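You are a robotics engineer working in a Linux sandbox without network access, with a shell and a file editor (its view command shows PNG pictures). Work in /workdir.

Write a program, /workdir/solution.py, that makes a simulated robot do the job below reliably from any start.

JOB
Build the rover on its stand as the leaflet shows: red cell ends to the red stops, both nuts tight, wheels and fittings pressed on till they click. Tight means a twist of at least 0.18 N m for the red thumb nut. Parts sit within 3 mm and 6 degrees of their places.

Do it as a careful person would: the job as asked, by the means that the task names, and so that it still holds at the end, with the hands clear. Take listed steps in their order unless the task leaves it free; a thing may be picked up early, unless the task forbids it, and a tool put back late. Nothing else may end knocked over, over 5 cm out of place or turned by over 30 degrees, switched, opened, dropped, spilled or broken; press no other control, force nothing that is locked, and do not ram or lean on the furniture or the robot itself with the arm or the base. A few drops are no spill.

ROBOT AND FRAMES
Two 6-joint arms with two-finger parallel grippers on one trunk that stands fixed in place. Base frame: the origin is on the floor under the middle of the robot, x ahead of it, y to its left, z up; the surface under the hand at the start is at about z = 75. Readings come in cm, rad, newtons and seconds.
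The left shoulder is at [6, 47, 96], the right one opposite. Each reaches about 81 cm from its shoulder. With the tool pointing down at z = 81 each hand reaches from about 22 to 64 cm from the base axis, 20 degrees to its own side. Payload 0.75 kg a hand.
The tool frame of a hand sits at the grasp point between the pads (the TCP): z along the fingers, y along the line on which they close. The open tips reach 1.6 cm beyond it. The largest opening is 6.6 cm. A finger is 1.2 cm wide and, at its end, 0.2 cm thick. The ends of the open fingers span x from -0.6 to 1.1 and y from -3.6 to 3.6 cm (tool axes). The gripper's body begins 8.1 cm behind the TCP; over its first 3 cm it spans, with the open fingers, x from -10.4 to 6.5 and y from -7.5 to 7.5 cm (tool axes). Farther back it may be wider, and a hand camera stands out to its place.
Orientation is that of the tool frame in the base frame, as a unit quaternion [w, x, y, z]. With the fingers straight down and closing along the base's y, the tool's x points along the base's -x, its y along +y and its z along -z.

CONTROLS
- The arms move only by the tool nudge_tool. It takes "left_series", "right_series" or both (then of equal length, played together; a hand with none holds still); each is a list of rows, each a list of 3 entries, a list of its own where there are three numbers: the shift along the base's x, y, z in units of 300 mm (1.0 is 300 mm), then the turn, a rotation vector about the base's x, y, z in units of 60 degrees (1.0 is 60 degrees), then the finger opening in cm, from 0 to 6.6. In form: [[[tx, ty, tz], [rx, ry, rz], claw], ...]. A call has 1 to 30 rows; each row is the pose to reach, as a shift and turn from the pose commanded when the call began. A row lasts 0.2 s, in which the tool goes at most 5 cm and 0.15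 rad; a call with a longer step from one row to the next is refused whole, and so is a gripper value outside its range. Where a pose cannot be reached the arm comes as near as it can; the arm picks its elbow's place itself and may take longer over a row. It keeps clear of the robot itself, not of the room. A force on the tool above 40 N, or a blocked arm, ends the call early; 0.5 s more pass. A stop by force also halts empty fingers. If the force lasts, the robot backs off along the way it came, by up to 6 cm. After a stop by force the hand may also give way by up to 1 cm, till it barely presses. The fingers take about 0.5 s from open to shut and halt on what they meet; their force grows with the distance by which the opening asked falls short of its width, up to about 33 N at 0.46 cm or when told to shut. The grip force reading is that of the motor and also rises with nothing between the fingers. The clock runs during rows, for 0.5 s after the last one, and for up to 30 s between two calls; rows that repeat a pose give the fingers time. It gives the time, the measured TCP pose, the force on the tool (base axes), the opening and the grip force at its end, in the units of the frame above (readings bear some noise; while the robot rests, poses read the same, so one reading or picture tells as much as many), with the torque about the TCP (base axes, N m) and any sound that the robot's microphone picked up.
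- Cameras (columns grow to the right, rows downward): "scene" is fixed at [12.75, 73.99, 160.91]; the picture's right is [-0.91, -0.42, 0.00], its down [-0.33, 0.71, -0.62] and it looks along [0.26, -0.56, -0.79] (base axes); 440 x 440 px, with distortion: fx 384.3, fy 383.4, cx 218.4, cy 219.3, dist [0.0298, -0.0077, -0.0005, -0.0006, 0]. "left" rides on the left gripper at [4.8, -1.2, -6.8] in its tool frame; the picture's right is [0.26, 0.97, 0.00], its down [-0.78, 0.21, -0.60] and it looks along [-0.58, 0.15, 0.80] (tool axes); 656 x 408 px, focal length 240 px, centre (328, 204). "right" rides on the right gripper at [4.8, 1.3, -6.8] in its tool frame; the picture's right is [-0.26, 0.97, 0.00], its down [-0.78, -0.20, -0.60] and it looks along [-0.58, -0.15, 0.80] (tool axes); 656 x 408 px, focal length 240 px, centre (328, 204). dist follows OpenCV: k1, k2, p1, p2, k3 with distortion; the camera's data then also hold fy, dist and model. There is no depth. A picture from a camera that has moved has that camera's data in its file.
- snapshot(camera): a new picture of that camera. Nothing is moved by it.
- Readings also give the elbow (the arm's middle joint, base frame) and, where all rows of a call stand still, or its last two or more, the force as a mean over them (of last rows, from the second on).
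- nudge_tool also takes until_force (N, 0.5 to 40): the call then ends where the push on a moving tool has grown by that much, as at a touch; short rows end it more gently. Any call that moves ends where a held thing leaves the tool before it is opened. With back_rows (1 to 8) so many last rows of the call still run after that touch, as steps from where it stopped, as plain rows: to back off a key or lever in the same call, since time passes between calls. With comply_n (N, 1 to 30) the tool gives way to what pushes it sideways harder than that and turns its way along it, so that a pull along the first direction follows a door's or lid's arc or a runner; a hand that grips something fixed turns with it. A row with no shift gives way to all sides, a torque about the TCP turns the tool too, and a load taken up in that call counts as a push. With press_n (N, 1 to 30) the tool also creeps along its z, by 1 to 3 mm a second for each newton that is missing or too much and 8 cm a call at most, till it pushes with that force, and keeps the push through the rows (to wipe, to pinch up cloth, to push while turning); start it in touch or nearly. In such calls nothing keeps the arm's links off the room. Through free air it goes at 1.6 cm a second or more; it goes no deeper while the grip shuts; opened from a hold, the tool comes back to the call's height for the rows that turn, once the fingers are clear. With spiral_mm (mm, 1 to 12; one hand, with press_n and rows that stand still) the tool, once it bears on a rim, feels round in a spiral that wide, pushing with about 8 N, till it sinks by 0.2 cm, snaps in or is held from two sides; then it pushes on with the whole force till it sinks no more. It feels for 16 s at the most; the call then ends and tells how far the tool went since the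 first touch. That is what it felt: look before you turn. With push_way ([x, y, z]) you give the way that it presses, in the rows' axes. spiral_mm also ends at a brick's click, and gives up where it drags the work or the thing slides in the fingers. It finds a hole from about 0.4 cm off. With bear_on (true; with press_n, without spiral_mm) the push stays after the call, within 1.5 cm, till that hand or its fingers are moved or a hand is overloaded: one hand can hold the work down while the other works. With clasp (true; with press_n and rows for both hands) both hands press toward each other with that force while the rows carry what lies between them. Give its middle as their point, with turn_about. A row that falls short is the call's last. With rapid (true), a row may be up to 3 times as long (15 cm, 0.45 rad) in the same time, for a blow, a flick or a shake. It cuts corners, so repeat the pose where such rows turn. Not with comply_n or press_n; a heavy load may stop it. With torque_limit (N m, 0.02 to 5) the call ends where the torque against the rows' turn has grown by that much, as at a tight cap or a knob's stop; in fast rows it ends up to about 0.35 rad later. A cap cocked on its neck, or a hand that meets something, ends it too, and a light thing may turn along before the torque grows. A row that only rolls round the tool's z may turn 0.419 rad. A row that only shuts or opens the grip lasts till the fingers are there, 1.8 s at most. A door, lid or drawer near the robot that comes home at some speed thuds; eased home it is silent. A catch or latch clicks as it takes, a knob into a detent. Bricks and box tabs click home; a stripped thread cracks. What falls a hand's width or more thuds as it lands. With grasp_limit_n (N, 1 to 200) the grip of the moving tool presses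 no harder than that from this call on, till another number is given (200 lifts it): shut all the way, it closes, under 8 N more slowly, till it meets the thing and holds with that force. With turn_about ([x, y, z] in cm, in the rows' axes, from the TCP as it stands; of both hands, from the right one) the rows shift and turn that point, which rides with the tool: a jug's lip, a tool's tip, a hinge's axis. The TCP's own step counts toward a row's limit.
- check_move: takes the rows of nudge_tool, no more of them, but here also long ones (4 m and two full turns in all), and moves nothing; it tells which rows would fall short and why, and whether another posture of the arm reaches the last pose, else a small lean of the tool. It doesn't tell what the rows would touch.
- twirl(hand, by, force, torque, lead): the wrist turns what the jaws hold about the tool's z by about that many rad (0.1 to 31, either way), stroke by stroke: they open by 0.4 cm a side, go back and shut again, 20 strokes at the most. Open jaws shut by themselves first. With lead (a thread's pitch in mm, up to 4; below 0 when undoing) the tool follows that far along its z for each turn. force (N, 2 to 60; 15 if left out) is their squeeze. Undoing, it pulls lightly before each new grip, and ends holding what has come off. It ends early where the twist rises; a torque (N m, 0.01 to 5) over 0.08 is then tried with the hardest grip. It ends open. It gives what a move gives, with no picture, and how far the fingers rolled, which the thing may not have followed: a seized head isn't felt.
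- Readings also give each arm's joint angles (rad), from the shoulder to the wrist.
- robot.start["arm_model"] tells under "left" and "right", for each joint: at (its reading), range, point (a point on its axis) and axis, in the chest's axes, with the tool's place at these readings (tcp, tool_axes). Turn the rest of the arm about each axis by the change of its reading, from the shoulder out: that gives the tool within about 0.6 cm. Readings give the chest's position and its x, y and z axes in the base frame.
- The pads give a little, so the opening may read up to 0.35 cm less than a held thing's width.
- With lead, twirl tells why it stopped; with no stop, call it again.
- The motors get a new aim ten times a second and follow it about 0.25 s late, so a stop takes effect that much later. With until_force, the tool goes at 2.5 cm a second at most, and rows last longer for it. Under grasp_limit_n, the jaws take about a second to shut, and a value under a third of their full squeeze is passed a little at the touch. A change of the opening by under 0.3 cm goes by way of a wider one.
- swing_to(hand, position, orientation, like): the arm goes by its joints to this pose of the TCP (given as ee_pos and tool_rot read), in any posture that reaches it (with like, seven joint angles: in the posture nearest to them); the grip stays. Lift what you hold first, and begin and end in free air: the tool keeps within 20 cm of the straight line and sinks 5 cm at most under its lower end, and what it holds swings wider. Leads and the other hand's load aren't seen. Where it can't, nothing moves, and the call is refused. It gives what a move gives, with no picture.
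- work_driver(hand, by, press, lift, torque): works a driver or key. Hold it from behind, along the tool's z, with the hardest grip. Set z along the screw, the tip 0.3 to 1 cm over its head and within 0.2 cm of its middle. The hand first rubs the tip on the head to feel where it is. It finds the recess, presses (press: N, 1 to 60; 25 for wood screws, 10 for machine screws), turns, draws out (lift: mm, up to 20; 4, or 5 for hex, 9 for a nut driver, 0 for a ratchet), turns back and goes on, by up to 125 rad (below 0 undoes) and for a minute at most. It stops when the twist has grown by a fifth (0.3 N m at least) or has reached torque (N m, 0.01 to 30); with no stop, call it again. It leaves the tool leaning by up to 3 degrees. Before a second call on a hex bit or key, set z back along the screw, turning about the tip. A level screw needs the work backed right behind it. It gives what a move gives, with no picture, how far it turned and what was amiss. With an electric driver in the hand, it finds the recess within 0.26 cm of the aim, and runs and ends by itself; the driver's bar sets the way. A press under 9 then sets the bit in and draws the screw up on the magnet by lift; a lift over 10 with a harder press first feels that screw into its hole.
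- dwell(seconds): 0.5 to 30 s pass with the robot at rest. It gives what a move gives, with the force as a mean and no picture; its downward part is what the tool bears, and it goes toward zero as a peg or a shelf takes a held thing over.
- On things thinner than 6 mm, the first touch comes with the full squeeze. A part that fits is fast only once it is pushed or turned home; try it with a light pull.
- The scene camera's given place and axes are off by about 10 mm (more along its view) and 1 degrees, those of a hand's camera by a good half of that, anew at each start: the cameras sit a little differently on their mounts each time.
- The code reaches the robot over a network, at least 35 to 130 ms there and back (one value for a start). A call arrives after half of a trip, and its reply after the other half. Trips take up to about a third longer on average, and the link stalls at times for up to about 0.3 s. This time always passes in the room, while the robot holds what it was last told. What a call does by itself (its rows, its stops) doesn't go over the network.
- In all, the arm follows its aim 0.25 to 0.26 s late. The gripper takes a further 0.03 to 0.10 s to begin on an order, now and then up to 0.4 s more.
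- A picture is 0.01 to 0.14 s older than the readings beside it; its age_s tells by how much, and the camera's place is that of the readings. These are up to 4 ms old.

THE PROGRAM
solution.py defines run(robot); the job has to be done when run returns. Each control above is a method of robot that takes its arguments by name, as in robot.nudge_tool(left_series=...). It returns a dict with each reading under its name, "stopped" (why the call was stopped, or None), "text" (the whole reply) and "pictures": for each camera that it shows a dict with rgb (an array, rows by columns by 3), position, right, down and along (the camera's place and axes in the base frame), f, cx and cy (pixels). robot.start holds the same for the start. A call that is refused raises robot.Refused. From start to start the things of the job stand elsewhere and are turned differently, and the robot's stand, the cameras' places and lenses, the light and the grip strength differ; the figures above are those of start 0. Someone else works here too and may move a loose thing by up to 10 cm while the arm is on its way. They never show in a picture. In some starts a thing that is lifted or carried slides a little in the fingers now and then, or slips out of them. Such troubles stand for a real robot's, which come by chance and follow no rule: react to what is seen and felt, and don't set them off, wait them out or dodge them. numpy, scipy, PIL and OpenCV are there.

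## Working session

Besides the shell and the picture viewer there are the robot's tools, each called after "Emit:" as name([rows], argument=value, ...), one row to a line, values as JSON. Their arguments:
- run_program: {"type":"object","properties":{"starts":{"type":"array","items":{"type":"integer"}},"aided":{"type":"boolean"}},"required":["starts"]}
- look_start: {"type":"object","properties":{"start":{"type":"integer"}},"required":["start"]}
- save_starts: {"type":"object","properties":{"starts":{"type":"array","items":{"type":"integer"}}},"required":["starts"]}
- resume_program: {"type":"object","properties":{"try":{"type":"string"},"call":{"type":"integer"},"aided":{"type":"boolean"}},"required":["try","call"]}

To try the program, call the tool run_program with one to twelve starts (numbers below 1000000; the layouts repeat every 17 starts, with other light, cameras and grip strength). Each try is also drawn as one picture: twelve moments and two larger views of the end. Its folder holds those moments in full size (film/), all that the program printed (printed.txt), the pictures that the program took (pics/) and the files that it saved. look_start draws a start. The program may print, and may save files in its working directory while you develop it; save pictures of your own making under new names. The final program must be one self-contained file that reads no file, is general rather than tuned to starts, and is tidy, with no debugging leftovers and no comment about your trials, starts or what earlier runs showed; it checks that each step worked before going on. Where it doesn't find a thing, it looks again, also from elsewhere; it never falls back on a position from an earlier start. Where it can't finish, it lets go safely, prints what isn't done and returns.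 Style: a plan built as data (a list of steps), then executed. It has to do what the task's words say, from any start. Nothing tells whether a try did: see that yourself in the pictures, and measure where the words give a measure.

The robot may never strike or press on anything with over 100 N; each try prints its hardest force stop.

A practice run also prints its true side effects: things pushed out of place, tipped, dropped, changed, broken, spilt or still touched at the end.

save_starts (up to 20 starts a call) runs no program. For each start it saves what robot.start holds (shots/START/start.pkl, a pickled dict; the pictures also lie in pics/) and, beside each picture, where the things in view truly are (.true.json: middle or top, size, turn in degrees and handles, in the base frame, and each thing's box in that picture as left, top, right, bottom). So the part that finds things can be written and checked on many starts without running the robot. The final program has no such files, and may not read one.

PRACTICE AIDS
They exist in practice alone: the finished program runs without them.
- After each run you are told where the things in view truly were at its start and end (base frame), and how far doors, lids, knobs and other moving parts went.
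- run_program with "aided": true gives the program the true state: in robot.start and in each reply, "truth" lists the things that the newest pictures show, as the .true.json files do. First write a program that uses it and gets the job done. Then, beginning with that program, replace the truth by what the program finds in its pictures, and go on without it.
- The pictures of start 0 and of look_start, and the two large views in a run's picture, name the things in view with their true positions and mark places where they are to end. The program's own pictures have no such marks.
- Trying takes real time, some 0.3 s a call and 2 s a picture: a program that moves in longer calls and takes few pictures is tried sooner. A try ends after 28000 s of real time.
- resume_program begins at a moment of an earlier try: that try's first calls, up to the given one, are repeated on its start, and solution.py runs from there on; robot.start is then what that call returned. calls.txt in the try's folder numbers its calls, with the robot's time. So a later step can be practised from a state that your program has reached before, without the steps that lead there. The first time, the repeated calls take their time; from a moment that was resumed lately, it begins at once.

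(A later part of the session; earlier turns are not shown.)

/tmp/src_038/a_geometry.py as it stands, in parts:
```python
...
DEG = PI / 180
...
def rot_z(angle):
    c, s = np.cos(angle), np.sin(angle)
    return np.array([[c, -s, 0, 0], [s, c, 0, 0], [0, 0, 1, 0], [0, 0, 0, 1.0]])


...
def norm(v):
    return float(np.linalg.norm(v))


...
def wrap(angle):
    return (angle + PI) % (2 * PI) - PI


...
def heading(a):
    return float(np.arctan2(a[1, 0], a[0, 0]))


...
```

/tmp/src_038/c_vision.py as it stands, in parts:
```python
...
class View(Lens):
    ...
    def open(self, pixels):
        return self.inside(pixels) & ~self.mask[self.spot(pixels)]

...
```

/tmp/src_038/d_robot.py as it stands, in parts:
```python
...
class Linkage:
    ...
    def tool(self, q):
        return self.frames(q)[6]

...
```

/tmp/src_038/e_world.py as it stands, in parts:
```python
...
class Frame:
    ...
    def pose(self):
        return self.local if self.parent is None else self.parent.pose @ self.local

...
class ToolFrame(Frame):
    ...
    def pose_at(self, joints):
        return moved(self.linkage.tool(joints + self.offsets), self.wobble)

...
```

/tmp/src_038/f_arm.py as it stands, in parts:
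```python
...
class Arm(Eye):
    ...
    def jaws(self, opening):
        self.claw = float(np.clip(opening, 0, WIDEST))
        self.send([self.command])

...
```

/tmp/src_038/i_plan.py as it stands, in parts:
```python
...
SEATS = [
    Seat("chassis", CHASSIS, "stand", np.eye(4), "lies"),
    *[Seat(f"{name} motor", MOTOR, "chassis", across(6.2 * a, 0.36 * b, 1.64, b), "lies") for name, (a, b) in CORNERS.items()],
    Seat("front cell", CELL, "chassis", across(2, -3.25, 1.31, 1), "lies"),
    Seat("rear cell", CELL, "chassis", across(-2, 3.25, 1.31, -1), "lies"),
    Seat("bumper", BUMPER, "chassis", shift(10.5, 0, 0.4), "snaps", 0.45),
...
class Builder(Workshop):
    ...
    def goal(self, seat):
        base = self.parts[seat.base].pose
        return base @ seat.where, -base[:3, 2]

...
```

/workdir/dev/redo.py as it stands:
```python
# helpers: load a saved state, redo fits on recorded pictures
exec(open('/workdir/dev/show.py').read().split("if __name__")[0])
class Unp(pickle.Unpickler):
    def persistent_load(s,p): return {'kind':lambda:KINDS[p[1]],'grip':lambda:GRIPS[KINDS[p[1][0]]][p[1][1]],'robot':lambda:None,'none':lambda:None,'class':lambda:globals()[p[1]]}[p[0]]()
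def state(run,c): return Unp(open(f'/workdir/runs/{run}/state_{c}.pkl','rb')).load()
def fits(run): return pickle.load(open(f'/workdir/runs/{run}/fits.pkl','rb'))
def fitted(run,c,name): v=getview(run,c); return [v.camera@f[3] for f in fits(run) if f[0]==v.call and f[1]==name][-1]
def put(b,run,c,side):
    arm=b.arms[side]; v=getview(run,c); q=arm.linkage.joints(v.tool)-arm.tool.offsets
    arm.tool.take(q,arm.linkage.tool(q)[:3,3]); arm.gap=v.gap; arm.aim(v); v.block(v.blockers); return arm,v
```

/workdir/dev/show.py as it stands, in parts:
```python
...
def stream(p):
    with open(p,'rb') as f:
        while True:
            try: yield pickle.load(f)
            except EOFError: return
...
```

```bash
cd /workdir; cat > dev/nutturn.py <<'EOF'
exec(open('/workdir/dev/redo.py').read())
import re
D={'037':{85:[(28.7,31.0,156),(30.5,19.4,34),93,(49.2,18.7,-78),(49.7,9.3,141)],89:[(30.9,54.1,-34),(61.2,30.1,-60),-136,(41.9,22.1,75),(48.7,28.6,-78)],90:[(38.6,23.3,-90),(39.4,9.2,-174),-52,(57.4,16.6,-77),(51.8,24.1,-90)],93:[(30.2,74.4,-87),(28.1,50.0,39),-1,(28.4,30.6,20),(37.8,30.5,142)],95:[(28.0,36.6,-160),(60.5,37.9,-76),121,(37.9,37.1,-133),(42.7,29.0,171)],96:[(37.5,42.3,-81),(31.8,34.7,170),3,(41.8,39.1,49),(51.2,39.7,-59)],97:[(27.4,25.4,-89),(37.1,24.2,52),67,(55.4,22.5,25),(51.7,13.8,149)],98:[(58.5,40.6,77),(33.5,37.3,-75),89,(47.5,25.3,-42),(47.6,34.7,89)]},
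'038':{101:[(29.8,69.4,-169),(34.3,21.6,-130),-89,(47.5,20.3,33),(47.4,29.7,166)],102:[(28.7,31.0,156),(30.5,19.4,34),97,(48.6,19.0,-46),(49.9,9.7,143)],104:[(28.1,31.3,-119),(34.9,13.8,72),87,(47.5,25.2,40),(47.0,15.9,-28)],105:[(29.1,26.9,-142),(30.6,3.6,70),89,(47.4,19.8,-38),(47.3,10.4,162)],107:[(38.6,23.2,-90),(39.4,9.2,-174),88,(50.4,23.3,-164),(50.0,13.9,41)],108:[(27.5,45.4,16),(32.2,16.2,-160),8,(56.3,19.0,145),(47.0,17.7,-55)],109:[(28.1,75.8,-164),(27.2,57.0,170),-2,(28.8,30.9,-64),(38.2,30.6,-112)],111:[(35.5,15.1,73),(33.0,56.6,-50),84,(50.6,10.4,165),(51.7,19.7,28)],114:[(27.4,25.4,-89),(37.1,24.2,52),68,(55.5,22.2,68),(52.0,13.5,142)],116:[(55.3,41.8,-33),(34.5,39.5,124),-39,(45.7,32.8,48),(53.0,27.0,-123)]}}
for r in D:
  for s,(a,b,dy,c,d) in D[r].items():
    run=f'{r}_start{s}'; L=open(f'runs/{run}/log.txt').read(); R={x[0]:x[3] for x in stream(f'runs/{run}/replies.pkl')}
    for side,sg in (('left',1),('right',-1)):
        m=re.search(r'STATE fit the %s nut(.*?)\[(\d+) \d+s\] STATE tighten(.*?)STATE'%side,L,re.S); routes=re.findall(r'route nut \[(.*?)\] (\w+)',m.group(1)); jaws=re.findall(r'\[(\d+) \d+s\]   jaws \w+ \(0,\)',m.group(1))
        p=np.array(routes[0][0].split(),float); n=min((a,b),key=lambda n:norm(p[:2]-n[:2]))
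        if len(routes)>1 or norm(p[:2]-n[:2])>1.5: continue
        B=state(run,int(m.group(2))); arm=B.arms[routes[0][1]]
        g=arm.tool.pose_at(np.delete(R[int(jaws[0])][arm.side+'_joint angles'],2))
        v=arm.pose[:3,:3]@g[:3,:3].T@rot_z(n[2]*DEG)[:3,0]; eng=np.arctan2(v[1],v[0])-heading(B.parts['deck'].pose)
        H=heading(B.parts['deck'].pose); dyp=min((dy-90,dy+90),key=lambda y:abs(wrap(y*DEG-H)))
        want=B.goal([x for x in SEATS if x.name==side+' nut'][0])[0][:2,3]; e=min((c,d),key=lambda n:norm(want-n[:2]))
        tot=wrap(eng-(e[2]-dyp)*DEG)/DEG
        RR=[(int(x),float(t)) for x,t in re.findall(r'roll (-\d+) twist (\S+) ',m.group(3))]; tw=[t for _,t in RR]; k=next((i for i,t in enumerate(tw) if t-np.median(tw[:12])>0.09),len(tw))
        print(s,side[0],'beyond %4.0f'%tot,'rolled beyond %4d'%(sum(-x for x,_ in RR)-2160),'first at %d'%(sum(-x for x,_ in RR[:k+1])-2160),' '.join('%.0f'%(100*t) for t in tw[k:k+14]),'gripF %.0f'%R[int(jaws[0])][arm.side+'_grasp_force'])
EOF
timeout 200 python dev/nutturn.py
```

```text
85 l beyond   24 rolled beyond   58 first at 28 21 18 22 29 32 31 gripF 33
85 r beyond   27 rolled beyond   68 first at 56 38 34 26 gripF 33
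89 l beyond   23 rolled beyond   76 first at 46 25 30 27 18 20 28 gripF 28
89 r beyond   25 rolled beyond   83 first at 47 24 18 26 37 29 25 40 gripF 28
90 l beyond   31 rolled beyond   43 first at 31 36 40 36 gripF 33
90 r beyond   32 rolled beyond   51 first at 33 24 31 35 44 gripF 33
93 l beyond   24 rolled beyond  228 first at 46 26 23 18 25 24 34 21 26 29 6 15 0 16 22 gripF 22
93 r beyond   24 rolled beyond  118 first at 58 16 20 10 23 24 14 18 20 31 41 27 gripF 22
95 l beyond   22 rolled beyond  143 first at 47 17 19 18 32 24 18 17 23 24 13 20 27 22 18 gripF 23
95 r beyond   23 rolled beyond  145 first at 115 18 28 31 23 17 29 gripF 22
96 l beyond   27 rolled beyond   75 first at 45 31 36 16 27 26 39 gripF 33
96 r beyond   23 rolled beyond   58 first at 28 15 12 17 28 30 35 gripF 32
97 l beyond   28 rolled beyond   59 first at 47 31 32 34 gripF 33
97 r beyond   36 rolled beyond   69 first at 57 30 41 45 gripF 33
98 l beyond   16 rolled beyond   46 first at 10 18 13 19 27 34 36 30 gripF 33
98 r beyond   26 rolled beyond   71 first at 47 28 25 22 33 31 gripF 33
101 l beyond   21 rolled beyond   76 first at 46 15 32 29 19 18 33 gripF 33
101 r beyond   24 rolled beyond   84 first at 36 16 25 23 32 31 25 14 26 38 gripF 33
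102 l beyond   25 rolled beyond   70 first at 46 34 21 18 31 32 gripF 32
102 r beyond   24 rolled beyond   53 first at 41 29 36 28 gripF 32
104 l beyond   28 rolled beyond   76 first at 46 16 13 26 33 24 40 gripF 33
104 r beyond   25 rolled beyond   89 first at 41 20 20 28 23 22 16 33 24 34 gripF 33
105 l beyond   29 rolled beyond   69 first at 45 32 30 6 24 30 gripF 33
105 r beyond   27 rolled beyond   65 first at 41 25 23 32 36 41 gripF 33
107 l beyond   36 rolled beyond  494 first at 126 19 16 18 14 28 16 15 24 18 5 17 20 10 13 gripF 21
107 r beyond   25 rolled beyond   96 first at 48 19 17 22 21 25 33 24 9 41 gripF 21
108 l beyond   19 rolled beyond   82 first at 46 21 31 34 24 13 23 30 gripF 33
108 r beyond   28 rolled beyond   65 first at 41 26 22 28 38 42 gripF 33
109 l beyond   25 rolled beyond   70 first at 40 25 26 21 28 32 29 gripF 25
109 r beyond   33 rolled beyond   47 first at 17 15 19 23 27 32 30 gripF 25
111 l beyond   31 rolled beyond  317 first at 1 16 13 19 15 12 17 21 20 20 13 23 28 14 17 gripF 22Traceback (most recent call last):
  File "/workdir/dev/nutturn.py", line 9, in <module>
    m=re.search(r'STATE fit the %s nut(.*?)\[(\d+) \d+s\] STATE tighten(.*?)STATE'%side,L,re.S); routes=re.findall(r'route nut \[(.*?)\] (\w+)',m.group(1)); jaws=re.findall(r'\[(\d+) \d+s\]   jaws \w+ \(0,\)',m.group(1))
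                                                                                                                                                ^^^^^^^
AttributeError: 'NoneType' object has no attribute 'group'
```

```bash
cd /workdir; awk -F'[][ ]' '$2>=300 && $2<=331' runs/038_start117/log.txt | cut -c1-190; timeout 100 python dev/show.py 038_start117 312. 320 324 330
```

```text
[300 422s]    ! nudge_tool None ['heard: snap']
[300 422s]   bore [-0.    0.09 -0.11] [0.5 0.4 0.4] F [ 1.2 -1.   1.7] gap 3.11
[301 423s]   bore [-0.01  0.   -0.38] [ 0.1  0.1 -0. ] F [-1.   1.4  8. ] gap 3.11
[302 424s]   jaws left (4.36,) gap 4.4
[302 424s] press_home True
[302 424s] enter True
[303 424s]   jaws left (4.36,) gap 4.4
[305 426s]   see chassis True q0.92 sh0.85 n639 d [-0.04  0.03  0.01] [ 0.  -0.   0.1]
[305 426s]   see bumper True q1.21 sh1.00 n239 d [-0.07  0.09 -0.01] [-0.5 -1.1  0. ]
[305 426s]   misfit 0.01 0.07 0.6 off seat [ 0.08 -0.02  0.  ] [-0.1  0.5 -0.4]
[305 426s] SEATED bumper True off seat [ 0.08 -0.02  0.  ] [-0.1  0.5 -0.4]
[305 426s] STATE fit the deck rss 201 MB
[305 426s] route deck [52.95 52.42 77.7 ] left grip 1 lean 0 relay None
[308 433s]   see deck True q1.22 sh0.93 n392 d [-0.03 -0.01  0.04] [ 0.   0.3 -0.1]
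[310 434s]   see deck True q1.23 sh0.90 n414 d [-0.02 -0.01  0.01] [-0.   0.1 -0. ]
[312 437s]   settled [ 0.11 -0.05  0.14] [ 0.1 -0.4 -0.2] F [ 1.9 -0.1 -1.9]
[314 439s]   settled [-0.05  0.   -0.02] [-0.  -0.2 -0.1] F [ 2.3  0.4 -1.3]
[315 440s]   jaws left (0,) gap 2.52
[317 444s]    ! nudge_tool stopped in row 9 (left hand): the held thing left the tool; the commanded pose is now the measured one ['stopped in row 9 (left hand): the held thing left the tool
[317 444s] TROUBLE fit the deck the left arm stopped: stopped in row 9 (left hand): the held thing left the tool; the commanded pose is now the measured one go < travel < peek < approach < b
[318 445s] TROUBLE regroup the deck slipped out check_grip < regroup
[322 449s]   see chassis True q0.88 sh0.98 n869 d [ 0.06 -0.01 -0.01] [0.1 0.1 0.1]
[322 449s]   see bumper True q0.69 sh0.51 n126 d [-0. -0. -0.] [ 0. -0.  0.]
[322 449s]   see motor True q0.67 sh0.91 n69 d [ 0.02 -0.01  0.  ] [0. 0. 0.]
[322 449s]   see motor True q0.75 sh1.00 n88 d [-0.04  0.04 -0.  ] [-0.  -0.   0.3]
[322 449s]   see motor True q0.71 sh0.97 n80 d [ 0.02 -0.    0.01] [ 0.  0. -0.]
[322 449s]   see cell True q1.25 sh1.00 n98 d [-0.02 -0.02 -0.  ] [ 0.  -0.2  0. ]
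[322 449s]   see motor True q0.75 sh0.91 n91 d [ 0.01 -0.   -0.  ] [0.1 0.2 0.2]
[322 449s]   see cell True q1.44 sh0.99 n84 d [ 0.01 -0.01  0.  ] [ 0.1 -0.2 -0. ]
[322 449s]   weigh 1 deck 0.99 [50.01 48.73 75.19] x [-0.95 -0.33  0.01] z [-0.   -0.01 -1.  ]
[322 449s]   weigh 1 deck 1.06 [50.01 48.73 75.19] x [ 0.95  0.33 -0.  ] z [-0.   -0.01 -1.  ]
[322 449s]   weigh 1 deck 0.76 [50.02 48.74 77.71] x [-0.95 -0.33  0.01] z [0.   0.01 1.  ]
[322 449s]   weigh 1 deck 1.07 [50.01 48.72 75.21] x [ 0.95  0.33 -0.01] z [-0.   -0.01 -1.  ]
[322 449s]   weigh 1 deck 1.00 [50.01 48.73 75.19] x [-0.95 -0.33  0.01] z [-0.   -0.01 -1.  ]
[324 456s]   see chassis None q0.00 sh0.12 n0 d [0. 0. 0.] [0. 0. 0.]
[324 456s]   see motor True q0.89 sh0.33 n46 d [ 0.02  0.11 -0.01] [-0.2 -0.1  0. ]
[324 456s]   weigh 2 deck 1.20 [50.06 48.73 75.13] x [ 0.95  0.32 -0.  ] z [ 0.   -0.01 -1.  ]
[324 456s]   weigh 2 deck 1.18 [50.06 48.74 75.12] x [-0.95 -0.32 -0.  ] z [ 0.   -0.01 -1.  ]
[324 456s]   weigh 2 deck 0.96 [50.07 48.75 77.66] x [-0.95 -0.32  0.  ] z [-0.    0.01  1.  ]
[324 456s]   weigh 2 deck 1.21 [50.06 48.73 75.13] x [-0.95 -0.32  0.  ] z [ 0.   -0.01 -1.  ]
[324 456s]   weigh 2 deck 1.24 [50.06 48.74 75.13] x [ 0.95  0.32 -0.  ] z [ 0.   -0.01 -1.  ]
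[324 456s] recovered deck [50.06 48.74 75.13] z [ 0.   -0.01 -1.  ]
[324 456s] TROUBLE fit the deck no grip takes the deck to its place route < fetch < bring < mount
[328 465s]   see chassis True q1.10 sh0.65 n410 d [ 0.07  0.06 -0.03] [-0.1  0.1  0.1]
[328 465s]   see motor True q1.16 sh0.53 n63 d [-0.09 -0.    0.05] [0.2 0.  0.2]
[328 465s]   see motor True q0.99 sh1.00 n81 d [ 0.04 -0.01  0.02] [0.  0.1 0. ]
[328 465s]   see cell True q1.39 sh0.91 n71 d [-0.   -0.02 -0.01] [ 0.3 -0.2 -0. ]
[328 465s]   see cell True q1.14 sh0.65 n63 d [-0.01 -0.    0.02] [-0.  0.  0.]
[328 465s]   weigh 1 deck 1.01 [50.02 48.76 75.17] x [0.95 0.32 0.  ] z [-0.    0.01 -1.  ]
[328 465s]   weigh 1 deck 1.02 [50.02 48.77 75.18] x [-0.95 -0.32  0.  ] z [-0.    0.01 -1.  ]
[328 465s]   weigh 1 deck 0.80 [50.04 48.76 77.69] x [-0.95 -0.32  0.  ] z [0. 0. 1.]
[328 465s]   weigh 1 deck 1.03 [50.02 48.76 75.18] x [-0.95 -0.32  0.  ] z [-0.  0. -1.]
[328 465s]   weigh 1 deck 1.03 [50.02 48.76 75.16] x [0.95 0.32 0.  ] z [-0.    0.01 -1.  ]
[330 470s]   see chassis None q0.00 sh0.12 n0 d [0. 0. 0.] [0. 0. 0.]
[330 470s]   see motor True q0.97 sh0.26 n37 d [-0.02  0.04  0.01] [-0.1 -0.1  0. ]
[330 470s]   weigh 2 deck 1.20 [49.98 48.71 75.14] x [-0.95 -0.32  0.  ] z [-0.   -0.01 -1.  ]
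[330 470s]   weigh 2 deck 1.25 [49.98 48.7  75.14] x [ 0.95  0.32 -0.  ] z [-0.   -0.01 -1.  ]
[330 470s]   weigh 2 deck 1.02 [49.99 48.72 77.66] x [-0.95 -0.32  0.  ] z [0.   0.01 1.  ]
[330 470s]   weigh 2 deck 0.80 [49.67 48.58 77.77] x [-0.95 -0.31 -0.02] z [-0.02  0.01  1.  ]
[330 470s]   weigh 2 deck 1.21 [49.98 48.71 75.13] x [ 0.95  0.32 -0.  ] z [-0.   -0.01 -1.  ]
[330 470s]   weigh 2 deck 1.22 [49.98 48.71 75.13] x [-0.95 -0.32  0.  ] z [ 0.   -0.01 -1.  ]
[330 470s] recovered deck [49.98 48.7  75.14] z [-0.   -0.01 -1.  ]
[330 470s] TROUBLE fit the deck no grip takes the deck to its place route < fetch < bring < mount
```

View /workdir/v.png

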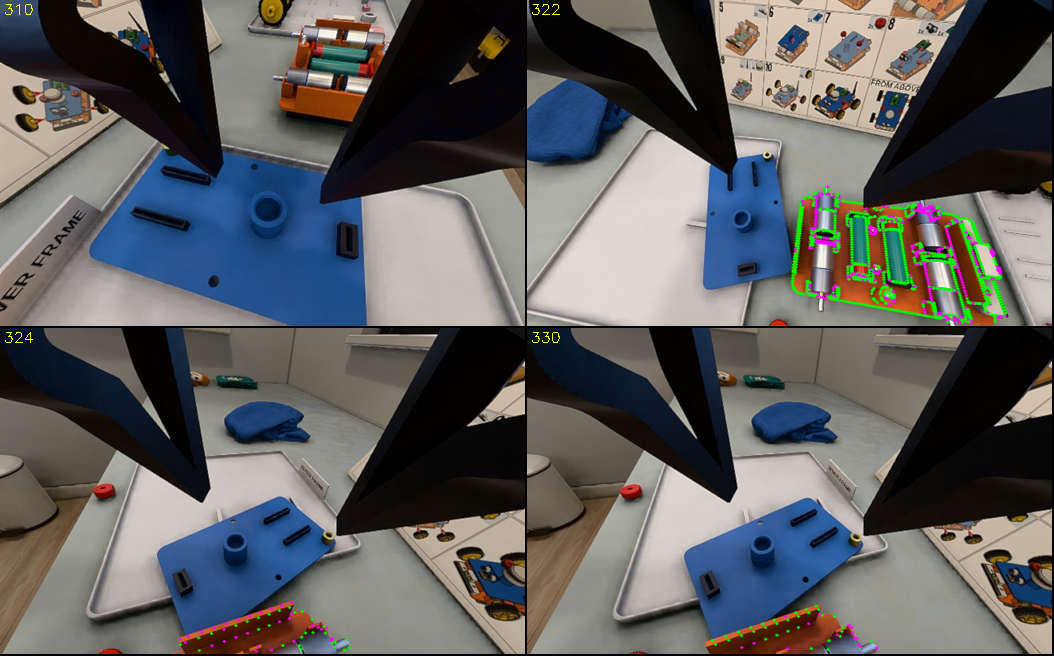

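```bash
cd /workdir; wc -l src/*.py; ls runs | tail -30; cat src/i_plan.py
```

```text
   255 src/a_geometry.py
   145 src/b_parts.py
   330 src/c_vision.py
    83 src/d_robot.py
   450 src/e_world.py
    45 src/e_zchart.py
   146 src/f_arm.py
   176 src/g_planner.py
   563 src/h_skills.py
   474 src/i_plan.py
    49 src/j_run.py
  2716 total
035_start65
035_start66
035_start69
035_start71
035_start74
035_start77
036_start20
036_start22
036_start23
036_start24
037_start85
037_start89
037_start90
037_start93
037_start95
037_start96
037_start97
037_start98
038_start101
038_start102
038_start103
038_start104
038_start105
038_start107
038_start108
038_start109
038_start111
038_start114
038_start116
038_start117


# ---------------------------------------------------------------- building

# For each kind: how deep its seat is, how near home counts as in, how widely the seat may be felt for, and with what push.
FITS = {CHASSIS: (0.9, 0.45, 0.68, 2.5), MOTOR: (1.7, 0.35, 0.57, 3.5), CELL: (1.5, 0.35, 0.57, 3.5), BUMPER: (1.1, 0.4, 0.46, 2.5),
        DECK: (1.0, 0.35, 0.57, 3.0), NUT: (0.75, 0.8, 0.35, 2.5), SENSOR: (0.7, 0.4, 0.46, 2.5), BOARD: (0.6, 0.38, 0.35, 3.0),
        ANTENNA: (0.85, 0.4, 0.57, 2.5), LIDAR: (0.75, 0.4, 0.57, 3.5), WHEEL: (1.25, 0.4, 0.68, 3.7)}


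class Seat:
    """A step of the leaflet: a kind of part, what it sits on and where, how it holds, and how far ahead it comes down."""

    def __init__(self, name, kind, base, where, hold, ahead=0.0):
        self.name, self.kind, self.base, self.where, self.hold, self.ahead = name, kind, base, where, hold, ahead
        self.depth, self.near, self.reach, self.push = FITS[kind]
        self.point = kind.pivot if kind in (MOTOR, CELL) else np.zeros(3)


def across(x, y, z, side):
    """A pose whose z axis points to one side of the rover."""
    return shift(x, y, z) @ rot_x(-side * PI / 2)


CORNERS = {"front left": (1, 1), "front right": (1, -1), "rear left": (-1, 1), "rear right": (-1, -1)}
SEATS = [
    Seat("chassis", CHASSIS, "stand", np.eye(4), "lies"),
    *[Seat(f"{name} motor", MOTOR, "chassis", across(6.2 * a, 0.36 * b, 1.64, b), "lies") for name, (a, b) in CORNERS.items()],
    Seat("front cell", CELL, "chassis", across(2, -3.25, 1.31, 1), "lies"),
    Seat("rear cell", CELL, "chassis", across(-2, 3.25, 1.31, -1), "lies"),
    Seat("bumper", BUMPER, "chassis", shift(10.5, 0, 0.4), "snaps", 0.45),
    Seat("deck", DECK, "chassis", shift(z=3.0), "lies"),
    Seat("left nut", NUT, "deck", shift(0, 4.7, 0.3), "screws"),
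    Seat("right nut", NUT, "deck", shift(0, -4.7, 0.3), "screws"),
    Seat("sensor", SENSOR, "deck", shift(8.22, 0, 0.5), "snaps"),
    Seat("board", BOARD, "deck", shift(-5.41, 0, 0.56), "snaps"),
    Seat("antenna", ANTENNA, "deck", shift(-8.21, 4.5, 0.66), "snaps"),
    Seat("scanner", LIDAR, "deck", shift(2.4, 0, 2.08), "snaps"),
    *[Seat(f"{name} wheel", WHEEL, f"{name} motor", shift(z=5.49), "snaps") for name in CORNERS],
]

THREAD, PITCH, TIGHT = 0.5, 0.085, 0.18


def surplus(twists):
    """The latest twists read while turning a nut, less those with which it ran free."""
    return np.array(twists[-15:]) - min(np.median(twists[:12] or [0]), 0.09)


def tight(twists):
    return (surplus(twists) > 1.1 * TIGHT).sum() >= 3


class Builder(Workshop):
    """Fits the parts."""

    def __init__(self, robot):
        super().__init__(robot)
        self.parts, self.way_in, self.stand_was = {}, -UP, None

    def goal(self, seat):
        base = self.parts[seat.base].pose
        return base @ seat.where, -base[:3, 2]

    @property
    def landmark(self):
        """The topmost large part, by which the rover is seen."""
        return next(self.parts[name] for name in ("deck", "chassis", "stand") if name in self.parts)

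    def goal_costs(self, seat, thing):
        """Costs and tool poses, for each arm and grip, of putting a thing on its seat."""
        where, way = self.goal(seat)
        fitting = FITTING_GRIPS[seat.kind]
        if seat.hold != "screws":
            costs, tools = self.costs(seat.kind, where, thing, (seat.depth + 0.7) * way)
            return np.where(np.tile([grip in fitting for grip in GRIPS[seat.kind]], 2), costs, np.inf), tools
        arcs = [(grip, *(self.arc(arm, where, thing, grip) if grip in fitting else (0, 0)))
                for arm in self.arms.values() for grip in GRIPS[seat.kind]]
        return (np.array([grip.cost + 5 / sweep if sweep > 0.8 else np.inf for grip, _, sweep in arcs]),
                [where @ rot_z(first) @ grip.tool for grip, first, _ in arcs])

    def choose(self, seat):
        """The part for a seat: the one that is under way, or else the nearest."""
        loose = [thing for thing in self.world.of(seat.kind) if not thing.fitted]
        shoulder = self.arms["left"].linkage.shoulder
        return min(loose, key=lambda thing: (thing.parent is None, norm(thing.middle - shoulder)), default=None)

    def rehearse(self, stand):
        """Builds the rest in thought, on a stand at some pose: for each part the costs at its seat, and how hemmed in it gets."""
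        saved, parts = [(thing, thing.local, thing.fitted) for thing in self.world.things], dict(self.parts)
        now = {thing: self.costs(thing.kind, thing.pose, thing)[0].min() for thing in self.world.things if not thing.fitted}
        self.parts["stand"].local, out = stand, {}
        for seat in SEATS:
            thing = self.choose(seat)
            if seat.name not in self.parts and seat.base in self.parts and thing is not None:
                kind, where = thing.kind, thing.pose
                hemmed = 10 if self.roofed(thing, where) else min(self.costs(kind, where, thing)[0].min(), 10) - min(now[thing], 10)
                costs = self.goal_costs(seat, thing)[0]
                if not kind.round:
                    costs += 6 * np.tile([np.isinf(crowding(*headroom(where @ grip.tool, grip.opening))) for grip in GRIPS[kind]], 2)
                out[thing] = costs, hemmed
                thing.local, thing.fitted, self.parts[seat.name] = self.goal(seat)[0], True, thing
        for thing, local, fitted in saved:
            thing.local, thing.fitted = local, fitted
        self.parts = parts
        return out

    def burden(self, stand):
        """How hard it would be to build on a stand at some pose."""
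        return sum(max(min(costs.min(), 12) - 2.5, 0) + 0.1 * min(costs.min(), 12)
                   + max(hemmed, 0) * (0.1 if thing.kind in SMALL else 0.5)
                   for thing, (costs, hemmed) in self.rehearse(stand).items())

    def nearer_stands(self):
        """Poses for the stand that are handier for the left arm, have room, and aren't far from where it stood."""
        was, shoulder, chart, options = self.stand_was, self.arms["left"].linkage.shoulder, self.world.chart, []
        free = chart.bare | (STAND.hull.distance(carry(inv(was), Chart.CELLS + 0.5 * UP)) < 2.5)
        for thing in self.world.things:
            if thing.kind in SMALL:
                free |= np.linalg.norm((Chart.CELLS - thing.middle)[..., :2], axis=2) < thing.kind.size + 2
        inward = unit((shoulder - was[:3, 3]) * [1, 1, 0])
        askew = wrap(2 * (np.arctan2(inward[1], inward[0]) - heading(was))) / 2
        for swing, length, angle in itertools.product((0, 30, -30, 60, -60, 90, -90), (4.0, 2.5), (20, -20, 10, -10, 0)):
            where = pose(carry(rot_z(swing * DEG), length * inward)) @ was @ rot_z(angle * DEG)
            swept = np.concatenate([carry(step, STAND.coarse) for step in between(was, where, 1.5, 0.15)])
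            big = [carry(thing.pose, thing.kind.coarse) for thing in self.world.things if thing.kind not in SMALL + (STAND,)]
            if free[chart.cell(swept)].all() and cKDTree(swept).query(np.concatenate(big))[0].min() > 1.2:
                options.append((norm((where[:3, 3] - shoulder)[:2]) + 9 * abs(abs(askew - angle * DEG) - 30 * DEG), where))
        stand = self.parts["stand"]
        now = self.costs(STAND, stand.pose, stand)[0]
        places = (where for _, where in sorted(options, key=lambda option: option[0]))
        return list(itertools.islice((where for where in places if np.isfinite(now + self.costs(STAND, where, stand)[0]).any()), 3))

    def arrange(self):
        """Settles which way the rover will face, clears its surroundings, and draws the stand nearer if the far side needs it."""
        stand = self.parts["stand"] = self.world.of(STAND)[0]
        stand.fitted, self.stand_was = True, stand.pose if self.stand_was is None else self.stand_was
        for draws_left in (3, 2, 1, 0):
            options = [(self.burden(where), where) for where in (stand.pose, stand.pose @ rot_z(PI))]
            if draws_left and min(burden for burden, _ in options) > 6:
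                options += [(self.burden(where) + 2.5, where) for place in self.nearer_stands() for where in (place, place @ rot_z(PI))]
            where = min(options, key=lambda option: option[0])[1]
            stand.spin(where)
            offset = inv(stand.pose) @ where
            self.clear(where)
            if norm(offset[:3, 3]) < 0.1:
                break
            self.draw(stand, stand.pose @ offset)
            self.sight_rover()
        self.sight_rover()

    def clear(self, stand=None):
        """Lays aside the parts that the rover would hem in."""
        for thing, (costs, hemmed) in self.rehearse(self.parts["stand"].pose if stand is None else stand).items():
            if hemmed > 2.5 and thing.kind in (SMALL if "chassis" not in self.parts else SMALL + (WHEEL,)) and self.resting_places(thing):
                self.fetch(thing, np.minimum(costs, 12), True)

    def draw(self, stand, goal):
        """Slides the stand by its pins toward a pose, as far as it follows a gentle pull."""
        arm, grip, tool, _ = self.route(stand, self.costs(STAND, goal, stand)[0])
        rest = step_between(stand.pose, goal)
        if not self.take(stand, arm, grip, tool):
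            raise Trouble("the stand has moved")
        self.holds(arm)
        goal, hold, lag, level = moved(stand.pose, rest), inv(stand.local), np.zeros(6), np.array([1, 1, 0, 0, 0, 1])
        for left in range(11 + int(2 * max(norm(rest[:3]) - 4, 0)), 0, -1):
            rest = step_between(stand.pose, goal) * level
            if norm(rest[:3]) < 0.3 and (abs(rest[5]) < 2.5 * DEG or left < 3) or norm(lag) > 3.6 or arm.gap < grip.width - 0.3:
                break
            rest *= np.repeat([min(1, 0.8 / norm(rest[:3])), min(1, 4.5 * DEG / (abs(rest[5]) + 1e-9))], 3)
            aim = moved(stand.pose, rest) @ hold
            arm.bear(moved(aim, lag))
            lag[:2] += 0.8 * step_between(arm.pose, aim)[:2]
            stand.loosen(spread((0.1, 0.1, 0.01), (0.1, 0.1, 3)))
            self.holds(arm)
        arm.relax()
        self.let_go(arm)
        stand.loosen(spread((0.3, 0.3, 0.02), (0.1, 0.1, 3)))

    def sight_rover(self):
        """Measures the rover, or its bare stand, from above; seeks it if it has moved."""
        stand, arm, slacks = self.parts["stand"], self.arms["left"], [(0, 0)]
        for distance, slant, swing in ((24, 20, 0), (27, 25, 35), (27, 25, -35), (33, 20, 0)):
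            tool = self.view_from(arm, self.landmark.middle, distance, slant, swing)
            if tool is not None:
                self.travel(arm, tool, WIDEST)
                view = self.look(arm)[0]
                if self.world.observe(arm, view, self.landmark, 0.55, slacks, stand) \
                        or self.landmark is stand and self.relocate(arm, view, stand):
                    return view
                slacks.append(((0.45 * len(slacks), 0.45 * len(slacks), 0.1), (1, 1, 3.5 * len(slacks))))
        raise Trouble("the rover isn't where it was")

    def misfit(self, seat, thing):
        """How far a thing is short of its seat, its offset across the way in, and by what angle it is turned."""
        where, way = self.goal(seat)
        where = nearest_spin(where, thing.pose) if seat.kind.round else where
        offset = carry(thing.pose, seat.point) - carry(where, seat.point)
        return -offset @ way, offset - way * (offset @ way), norm(step_between(where, thing.pose)[3:])

    def short_of(self, arm, seat, distance, aside=0):
        """The tool's pose at which the held thing is some distance short of its seat."""
        where, way = self.goal(seat)
        return pose(aside - distance * way) @ self.hand_for(arm, where, arm.pose)

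    def watch(self, arm, seat):
        """Measures the held thing and the rover, for a wheel also by what is round its seat; tells if the rover is seen."""
        view, seen = self.check_hold(arm, self.landmark)
        place = self.goal(seat)[0][:3, 3]
        return seat.kind is WHEEL and self.world.track(arm, view, self.parts["chassis"], place, self.parts["stand"]) or seen

    def jostle(self, way):
        """Allows for the stand having slid under a push along some way."""
        level = way * [1, 1, 0]
        noise = spread(0.05 * norm(level), (0, 0, 1.1 * norm(level)))
        noise[:3, :3] += np.outer(level, level) * 0.2 ** 2
        self.parts["stand"].loosen(noise)

    def approach(self, arm, seat):
        """Carries the held thing to near its seat, after a look past it if it hides the rover from there."""
        base = self.landmark
        k = list(self.arms.values()).index(arm) * len(GRIPS[seat.kind]) + GRIPS[seat.kind].index(arm.grip)
        cost, tool = (entries[k] for entries in self.goal_costs(seat, arm.held))
        if np.isinf(cost):
            raise Trouble("the hand has no room at the seat")
        ahead = seat.ahead * base.pose[:3, 0]
        before = pose(ahead - (seat.depth + 0.7) * self.goal(seat)[1])
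        for hidden in (self.in_sight(arm, before @ tool, base) < 0.2, True):
            if hidden:
                self.peek(arm, before @ tool, base)
            self.travel(arm, self.within_reach(arm, shift(z=2.2) @ before @ self.hand_for(arm, self.goal(seat)[0], tool)))
            if self.watch(arm, seat) or hidden:
                break
        arm.line(self.short_of(arm, seat, seat.depth + 0.7, ahead), stride=0.8)
        self.watch(arm, seat)

    def enter(self, arm, seat):
        """Leads the held thing into its seat by short steps, rubbing it round where it sticks; tells if it went in."""
        thing, way = arm.held, self.goal(seat)[1]
        arm.line(self.short_of(arm, seat, seat.depth + 0.3), stride=0.6)
        self.watch(arm, seat)
        point = carry(thing.local, seat.point)
        arm.settle(self.short_of(arm, seat, seat.depth + 0.25), 0.07, way, point)
        short, aside, radius = self.misfit(seat, thing)[0], 0, 0
        while radius < seat.reach:
            aim = self.short_of(arm, seat, short if radius else max(short - 0.5, -0.15), aside)
            if radius:
                self.rub(arm, seat, aim, radius)
            else:
                arm.bear(aim)
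            if arm.clicked:
                return self.press_home(arm, seat, aside)
            drift = np.cross(way, np.cross(way, arm.miss(aim, point)))
            self.jostle(way)
            seen = self.watch(arm, seat)
            was, (short, offset, angle) = short, self.misfit(seat, thing)
            stuck, inside = was - short < 0.13, short < seat.depth - 0.2
            if seen is False or angle > 5 * DEG or norm(offset) > seat.reach + 0.35 * (not inside) or stuck and short > seat.depth + 0.8:
                return False
            if radius and inside and not stuck:
                aside = offset
            elif stuck and not radius and not inside and norm(drift) > 0.15:
                aside = aside - 0.6 * drift
            if seat.hold == "snaps" and short < seat.near:
                return self.press_home(arm, seat, aside)
            if short < (seat.near if stuck and radius else 0.15):
                return True
            radius = radius + 0.11 if stuck else 0
        return False

    def rub(self, arm, seat, middle, radius):
        """Slides the held thing once round a circle, under a light push."""
        way, first = self.goal(seat)[1], self.parts[seat.base].pose[:3, 0]
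        circle = [pose(turn(angle * way) @ first * radius) @ middle for angle in np.linspace(0, 2 * PI, 13)]
        arm.bear(*circle, push=seat.push * (1 + 1.3 * radius) * way)

    def press_home(self, arm, seat, aside):
        """Presses harder by small steps till the part clicks and lets go under a light push; anew if it pops out at that."""
        home, way = self.short_of(arm, seat, 0, aside), self.goal(seat)[1]
        for _ in range(4):
            for beyond in np.arange(0.1, 1.6, 0.12):
                if arm.clicked or arm.miss(home) @ way < -0.4:
                    break
                arm.bear(pose(beyond * way) @ home)
            if not arm.clicked:
                break
            arm.bear(pose(0.4 * way) @ arm.pose)
            pressed = arm.pose
            arm.jaws(arm.grip.opening)
            if arm.clicked:
                arm.held.local = inv(arm.pose) @ pressed @ arm.held.local
                break
            arm.line(pressed)
            arm.jaws(0)
        return arm.clicked

    def insert(self, arm, seat):
        """Brings the held thing home; it is drawn out and tried anew if it doesn't go in."""
        thing, self.way_in = arm.held, self.goal(seat)[1]
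        for _ in range(4):
            home = self.press_home(arm, seat, 0) if arm.clicked else self.enter(arm, seat)
            self.jostle(self.way_in)
            if home:
                self.way_in = -UP
                return
            arm.line(pose((self.misfit(seat, thing)[0] - seat.depth - 0.6) * self.way_in) @ arm.pose, stride=0.5)
            if self.watch(arm, seat) is False:
                raise Trouble("the rover has shifted")
        raise Trouble(f"the {seat.name} doesn't go in")

    def arc(self, arm, where, nut, grip):
        """The longest clockwise turn that a grip can give a nut at some pose: its first angle and its sweep."""
        obstacles, pitch = self.obstacles(where[:3, 3], nut), 6 * DEG
        obstacles = obstacles[np.linalg.norm(obstacles - where[:3, 3], axis=1) < 25]
        tools = np.array([where @ rot_z(-k * pitch) @ grip.tool for k in range(60)])
        joints = arm.tool.joints_for(tools)
        good = np.isfinite(strain(joints)) & (np.abs(joints - np.roll(joints, 1, 0)).max(1) < 0.4)
        good &= [ok and np.isfinite(crowding(*clearance(tool, grip.opening, obstacles))) for tool, ok in zip(tools, good)]
        runs = [np.argmin(np.r_[np.roll(good, -k), False]) for k in range(60)]
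        return -np.argmax(runs) * pitch, max(max(runs) - 1, 0) * pitch

    def roll(self, arm, axis, hold, first, last, push=None):
        """Turns the hand about the z axis of a pose, from one angle to another."""
        angles = np.linspace(first, last, int(abs(last - first) / 0.13) + 2)[1:]
        stopped = arm.follow(arm.postures([axis @ rot_z(angle) @ hold for angle in angles]), push and -push * UP)
        if stopped and not (push and "left the tool" in stopped and arm.gap > 2):
            raise Trouble(f"the {arm.side} arm stopped: {stopped}")

    def reach_nut(self, seat):
        """Brings an open hand round a nut that is on its stud."""
        nut, count = self.parts[seat.name], len(GRIPS[NUT])
        costs, tools = self.goal_costs(seat, nut)
        k = (costs + self.shunned[NUT]).argmin()
        if np.isinf(costs[k]):
            raise Trouble("no hand can turn the nut")
        arm, self.last_grip = list(self.arms.values())[k // count], (NUT, k)
        arm.grip = GRIPS[NUT][k % count]
        self.travel(arm, self.within_reach(arm, self.grip_pose(nut, arm.grip, tools[k]) @ shift(z=-4)), arm.grip.opening)
        self.look(arm, self.landmark, nut)
        arm.line(self.grip_pose(nut, arm.grip, tools[k]), stride=0.7)
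        return arm

    def screw(self, seat):
        """Runs a nut down its stud stroke by stroke, till the twist, less the arm's own friction, is well past tight."""
        nut, deck, twists = self.parts[seat.name], self.parts[seat.base], []
        arm = self.holder(nut) or self.reach_nut(seat)
        height = THREAD if arm.held is nut else np.clip(self.misfit(seat, nut)[0], 0, THREAD)
        hold = inv(nearest_spin(inv(arm.pose) @ nut.pose, inv(arm.grip.tool)))
        angle = heading(inv(self.goal(seat)[0]) @ arm.pose @ inv(hold))
        while not tight(twists):
            first, sweep = self.arc(arm, self.goal(seat)[0], nut, arm.grip)
            angle = first - sweep / 2 + wrap(angle - first + sweep / 2)
            if arm.held is None:
                axis, hold = self.goal(seat)[0] @ shift(z=height), arm.grip.tool
                self.roll(arm, axis, hold, angle, first)
                arm.settle(axis @ rot_z(first) @ hold, 0.12)
                arm.jaws(0)
                angle = first
            end = first - sweep
            while angle > end + 0.02 and not tight(twists):
                step = min(angle - end, 0.1 if (surplus(twists)[-4:] > 0.09).any() else 0.8)
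                height = max(0, height - PITCH * step / (2 * PI))
                self.roll(arm, self.goal(seat)[0] @ shift(z=height), hold, angle, angle - step, 1.5)
                angle -= step
                twists.append(arm.torque[2])
            arm.jaws(arm.grip.opening)
            if arm.held is not None:
                nut.attach(deck, spread(0.1, 2))
                arm.held = None
            nut.reset(deck, seat.where @ shift(z=height), spread((0.05, 0.05, 0.12), 1))
            view = self.look(arm, deck)[0]
            if not self.world.observe(arm, view, nut, 0.25):
                raise Trouble("the nut isn't seen on its stud")
            if len(twists) > 110 and not tight(twists):
                raise Trouble("the nut doesn't get tight")
        arm.line(self.within_reach(arm, arm.pose @ shift(z=-4.5)))
        nut.confine(nearest_spin(self.goal(seat)[0], nut.pose), spread(0.05, 0.5))

    def seated(self, arm, seat, thing):
        """Looks, from a second place if need be, whether a part that was let go sits in its seat."""
        leeway = 0.45 if seat.kind is CHASSIS else 0.28
        for number in range(2):
            view = self.look(arm)[0] if number == 0 else self.sight_rover()
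            arm = arm if number == 0 else self.arms["left"]
            if number == 0:
                self.world.observe(arm, view, self.landmark, 0.48)
            seen = self.world.observe(arm, view, thing, 0.3)
            short, aside, angle = self.misfit(seat, thing)
            if seen and max(abs(short), norm(aside)) < leeway and angle < 5 * DEG:
                return True
            thing.loosen(spread(0.15, 2))
        return False

    def bring(self, seat, thing):
        """Gets a thing into the hand that will fit it, before its seat; one that has popped out is gripped where it lies."""
        offers = np.tile([grip is OFFER for grip in GRIPS[seat.kind]], 2)
        costs = self.goal_costs(seat, thing)[0]
        if seat.hold == "snaps" and thing.parent is self.parts[seat.base]:
            arm, grip, tool, _ = self.route(thing, costs)
            if not self.take(thing, arm, grip, tool):
                raise Trouble(f"the {seat.name} has shifted")
            return arm
        onward = np.repeat(costs.reshape(2, -1).min(1)[::-1] + 1, len(GRIPS[seat.kind]))
        arm = self.holder(thing) or self.fetch(thing, np.where(offers, onward, costs))
        if arm.grip is OFFER:
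            arm, relay = self.hand_over(arm, costs)
            if relay is not None:
                self.set_down(arm, relay)
                arm = self.fetch(thing, costs)
        self.approach(arm, seat)
        return arm

    def mount(self, seat):
        """Puts a part on its seat; a nut stays in the fingers, on the tip of its stud."""
        if seat.name in self.parts:
            return
        if self.choose(seat) is None:
            self.seek(seat.kind)
        thing, base = self.choose(seat), self.parts[seat.base]
        if thing is None:
            raise Trouble(f"no {seat.kind.name} is to be found")
        arm = self.bring(seat, thing)
        self.insert(arm, seat)
        if seat.hold == "lies":
            arm.relax()
        else:
            thing.fitted, self.parts[seat.name] = True, thing
        if seat.hold != "screws":
            self.let_go(arm, base)
            seated = self.seated(arm, seat, thing)
            thing.fitted, self.parts[seat.name] = seated if seat.hold == "lies" else arm.clicked, thing
            if not thing.fitted:
                del self.parts[seat.name]
                raise Trouble(f"the {seat.name} doesn't sit right")
            where = self.goal(seat)[0]
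            thing.confine(nearest_spin(where, thing.pose) if seat.kind.round else where, spread((0.06, 0.06, 0.03), 0.5))

    def regroup(self, thorough):
        """Brings both hands into free air after some trouble; what one holds is kept or put back."""
        if self.last_grip is not None:
            self.shunned[self.last_grip[0]][self.last_grip[1]] += 1
        way, self.way_in, self.last_grip = self.way_in, -UP, None
        for arm in self.arms.values():
            thing = arm.held
            arm.relax()
            self.check_grip(arm)
            if thing is not None and thing.fitted:
                self.let_go(arm, None if thing.kind is STAND else self.landmark)
            elif thing is not None:
                if arm.pose[2, 3] < TABLE + 14:
                    arm.line(self.within_reach(arm, pose(-2 * way) @ arm.pose))
                if thorough and thing.kind is not ANTENNA:
                    self.put_back(arm)
            elif arm.pose[2, 3] < TABLE + 14:
                arm.jaws(max(arm.gap, arm.grip.opening if arm.grip else 0))
                arm.line(self.within_reach(arm, arm.pose @ shift(z=-4)))
        if "stand" in self.parts and not any(thing.lost or self.holder(thing) for thing in self.world.things):
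            self.sight_rover()

    def inspect(self):
        """Looks the finished rover over and names the parts that are seen out of place."""
        view = self.sight_rover()
        for seat in SEATS[9:]:
            thing = self.parts[seat.name]
            seen = self.world.observe(self.arms["left"], view, thing, 0.3, [(0.1, 1.5)])
            short, aside, angle = self.misfit(seat, thing)
            if seen is False or np.hypot(short, norm(aside)) > 0.3 or angle > 6 * DEG:
                print(f"the {seat.name} may not sit right")

    def park(self):
        for arm in self.arms.values():
            if arm.held is not None:
                self.put_back(arm)
            arm.go(plan_way(arm, PARKED[arm.side], self.obstacles()))
```

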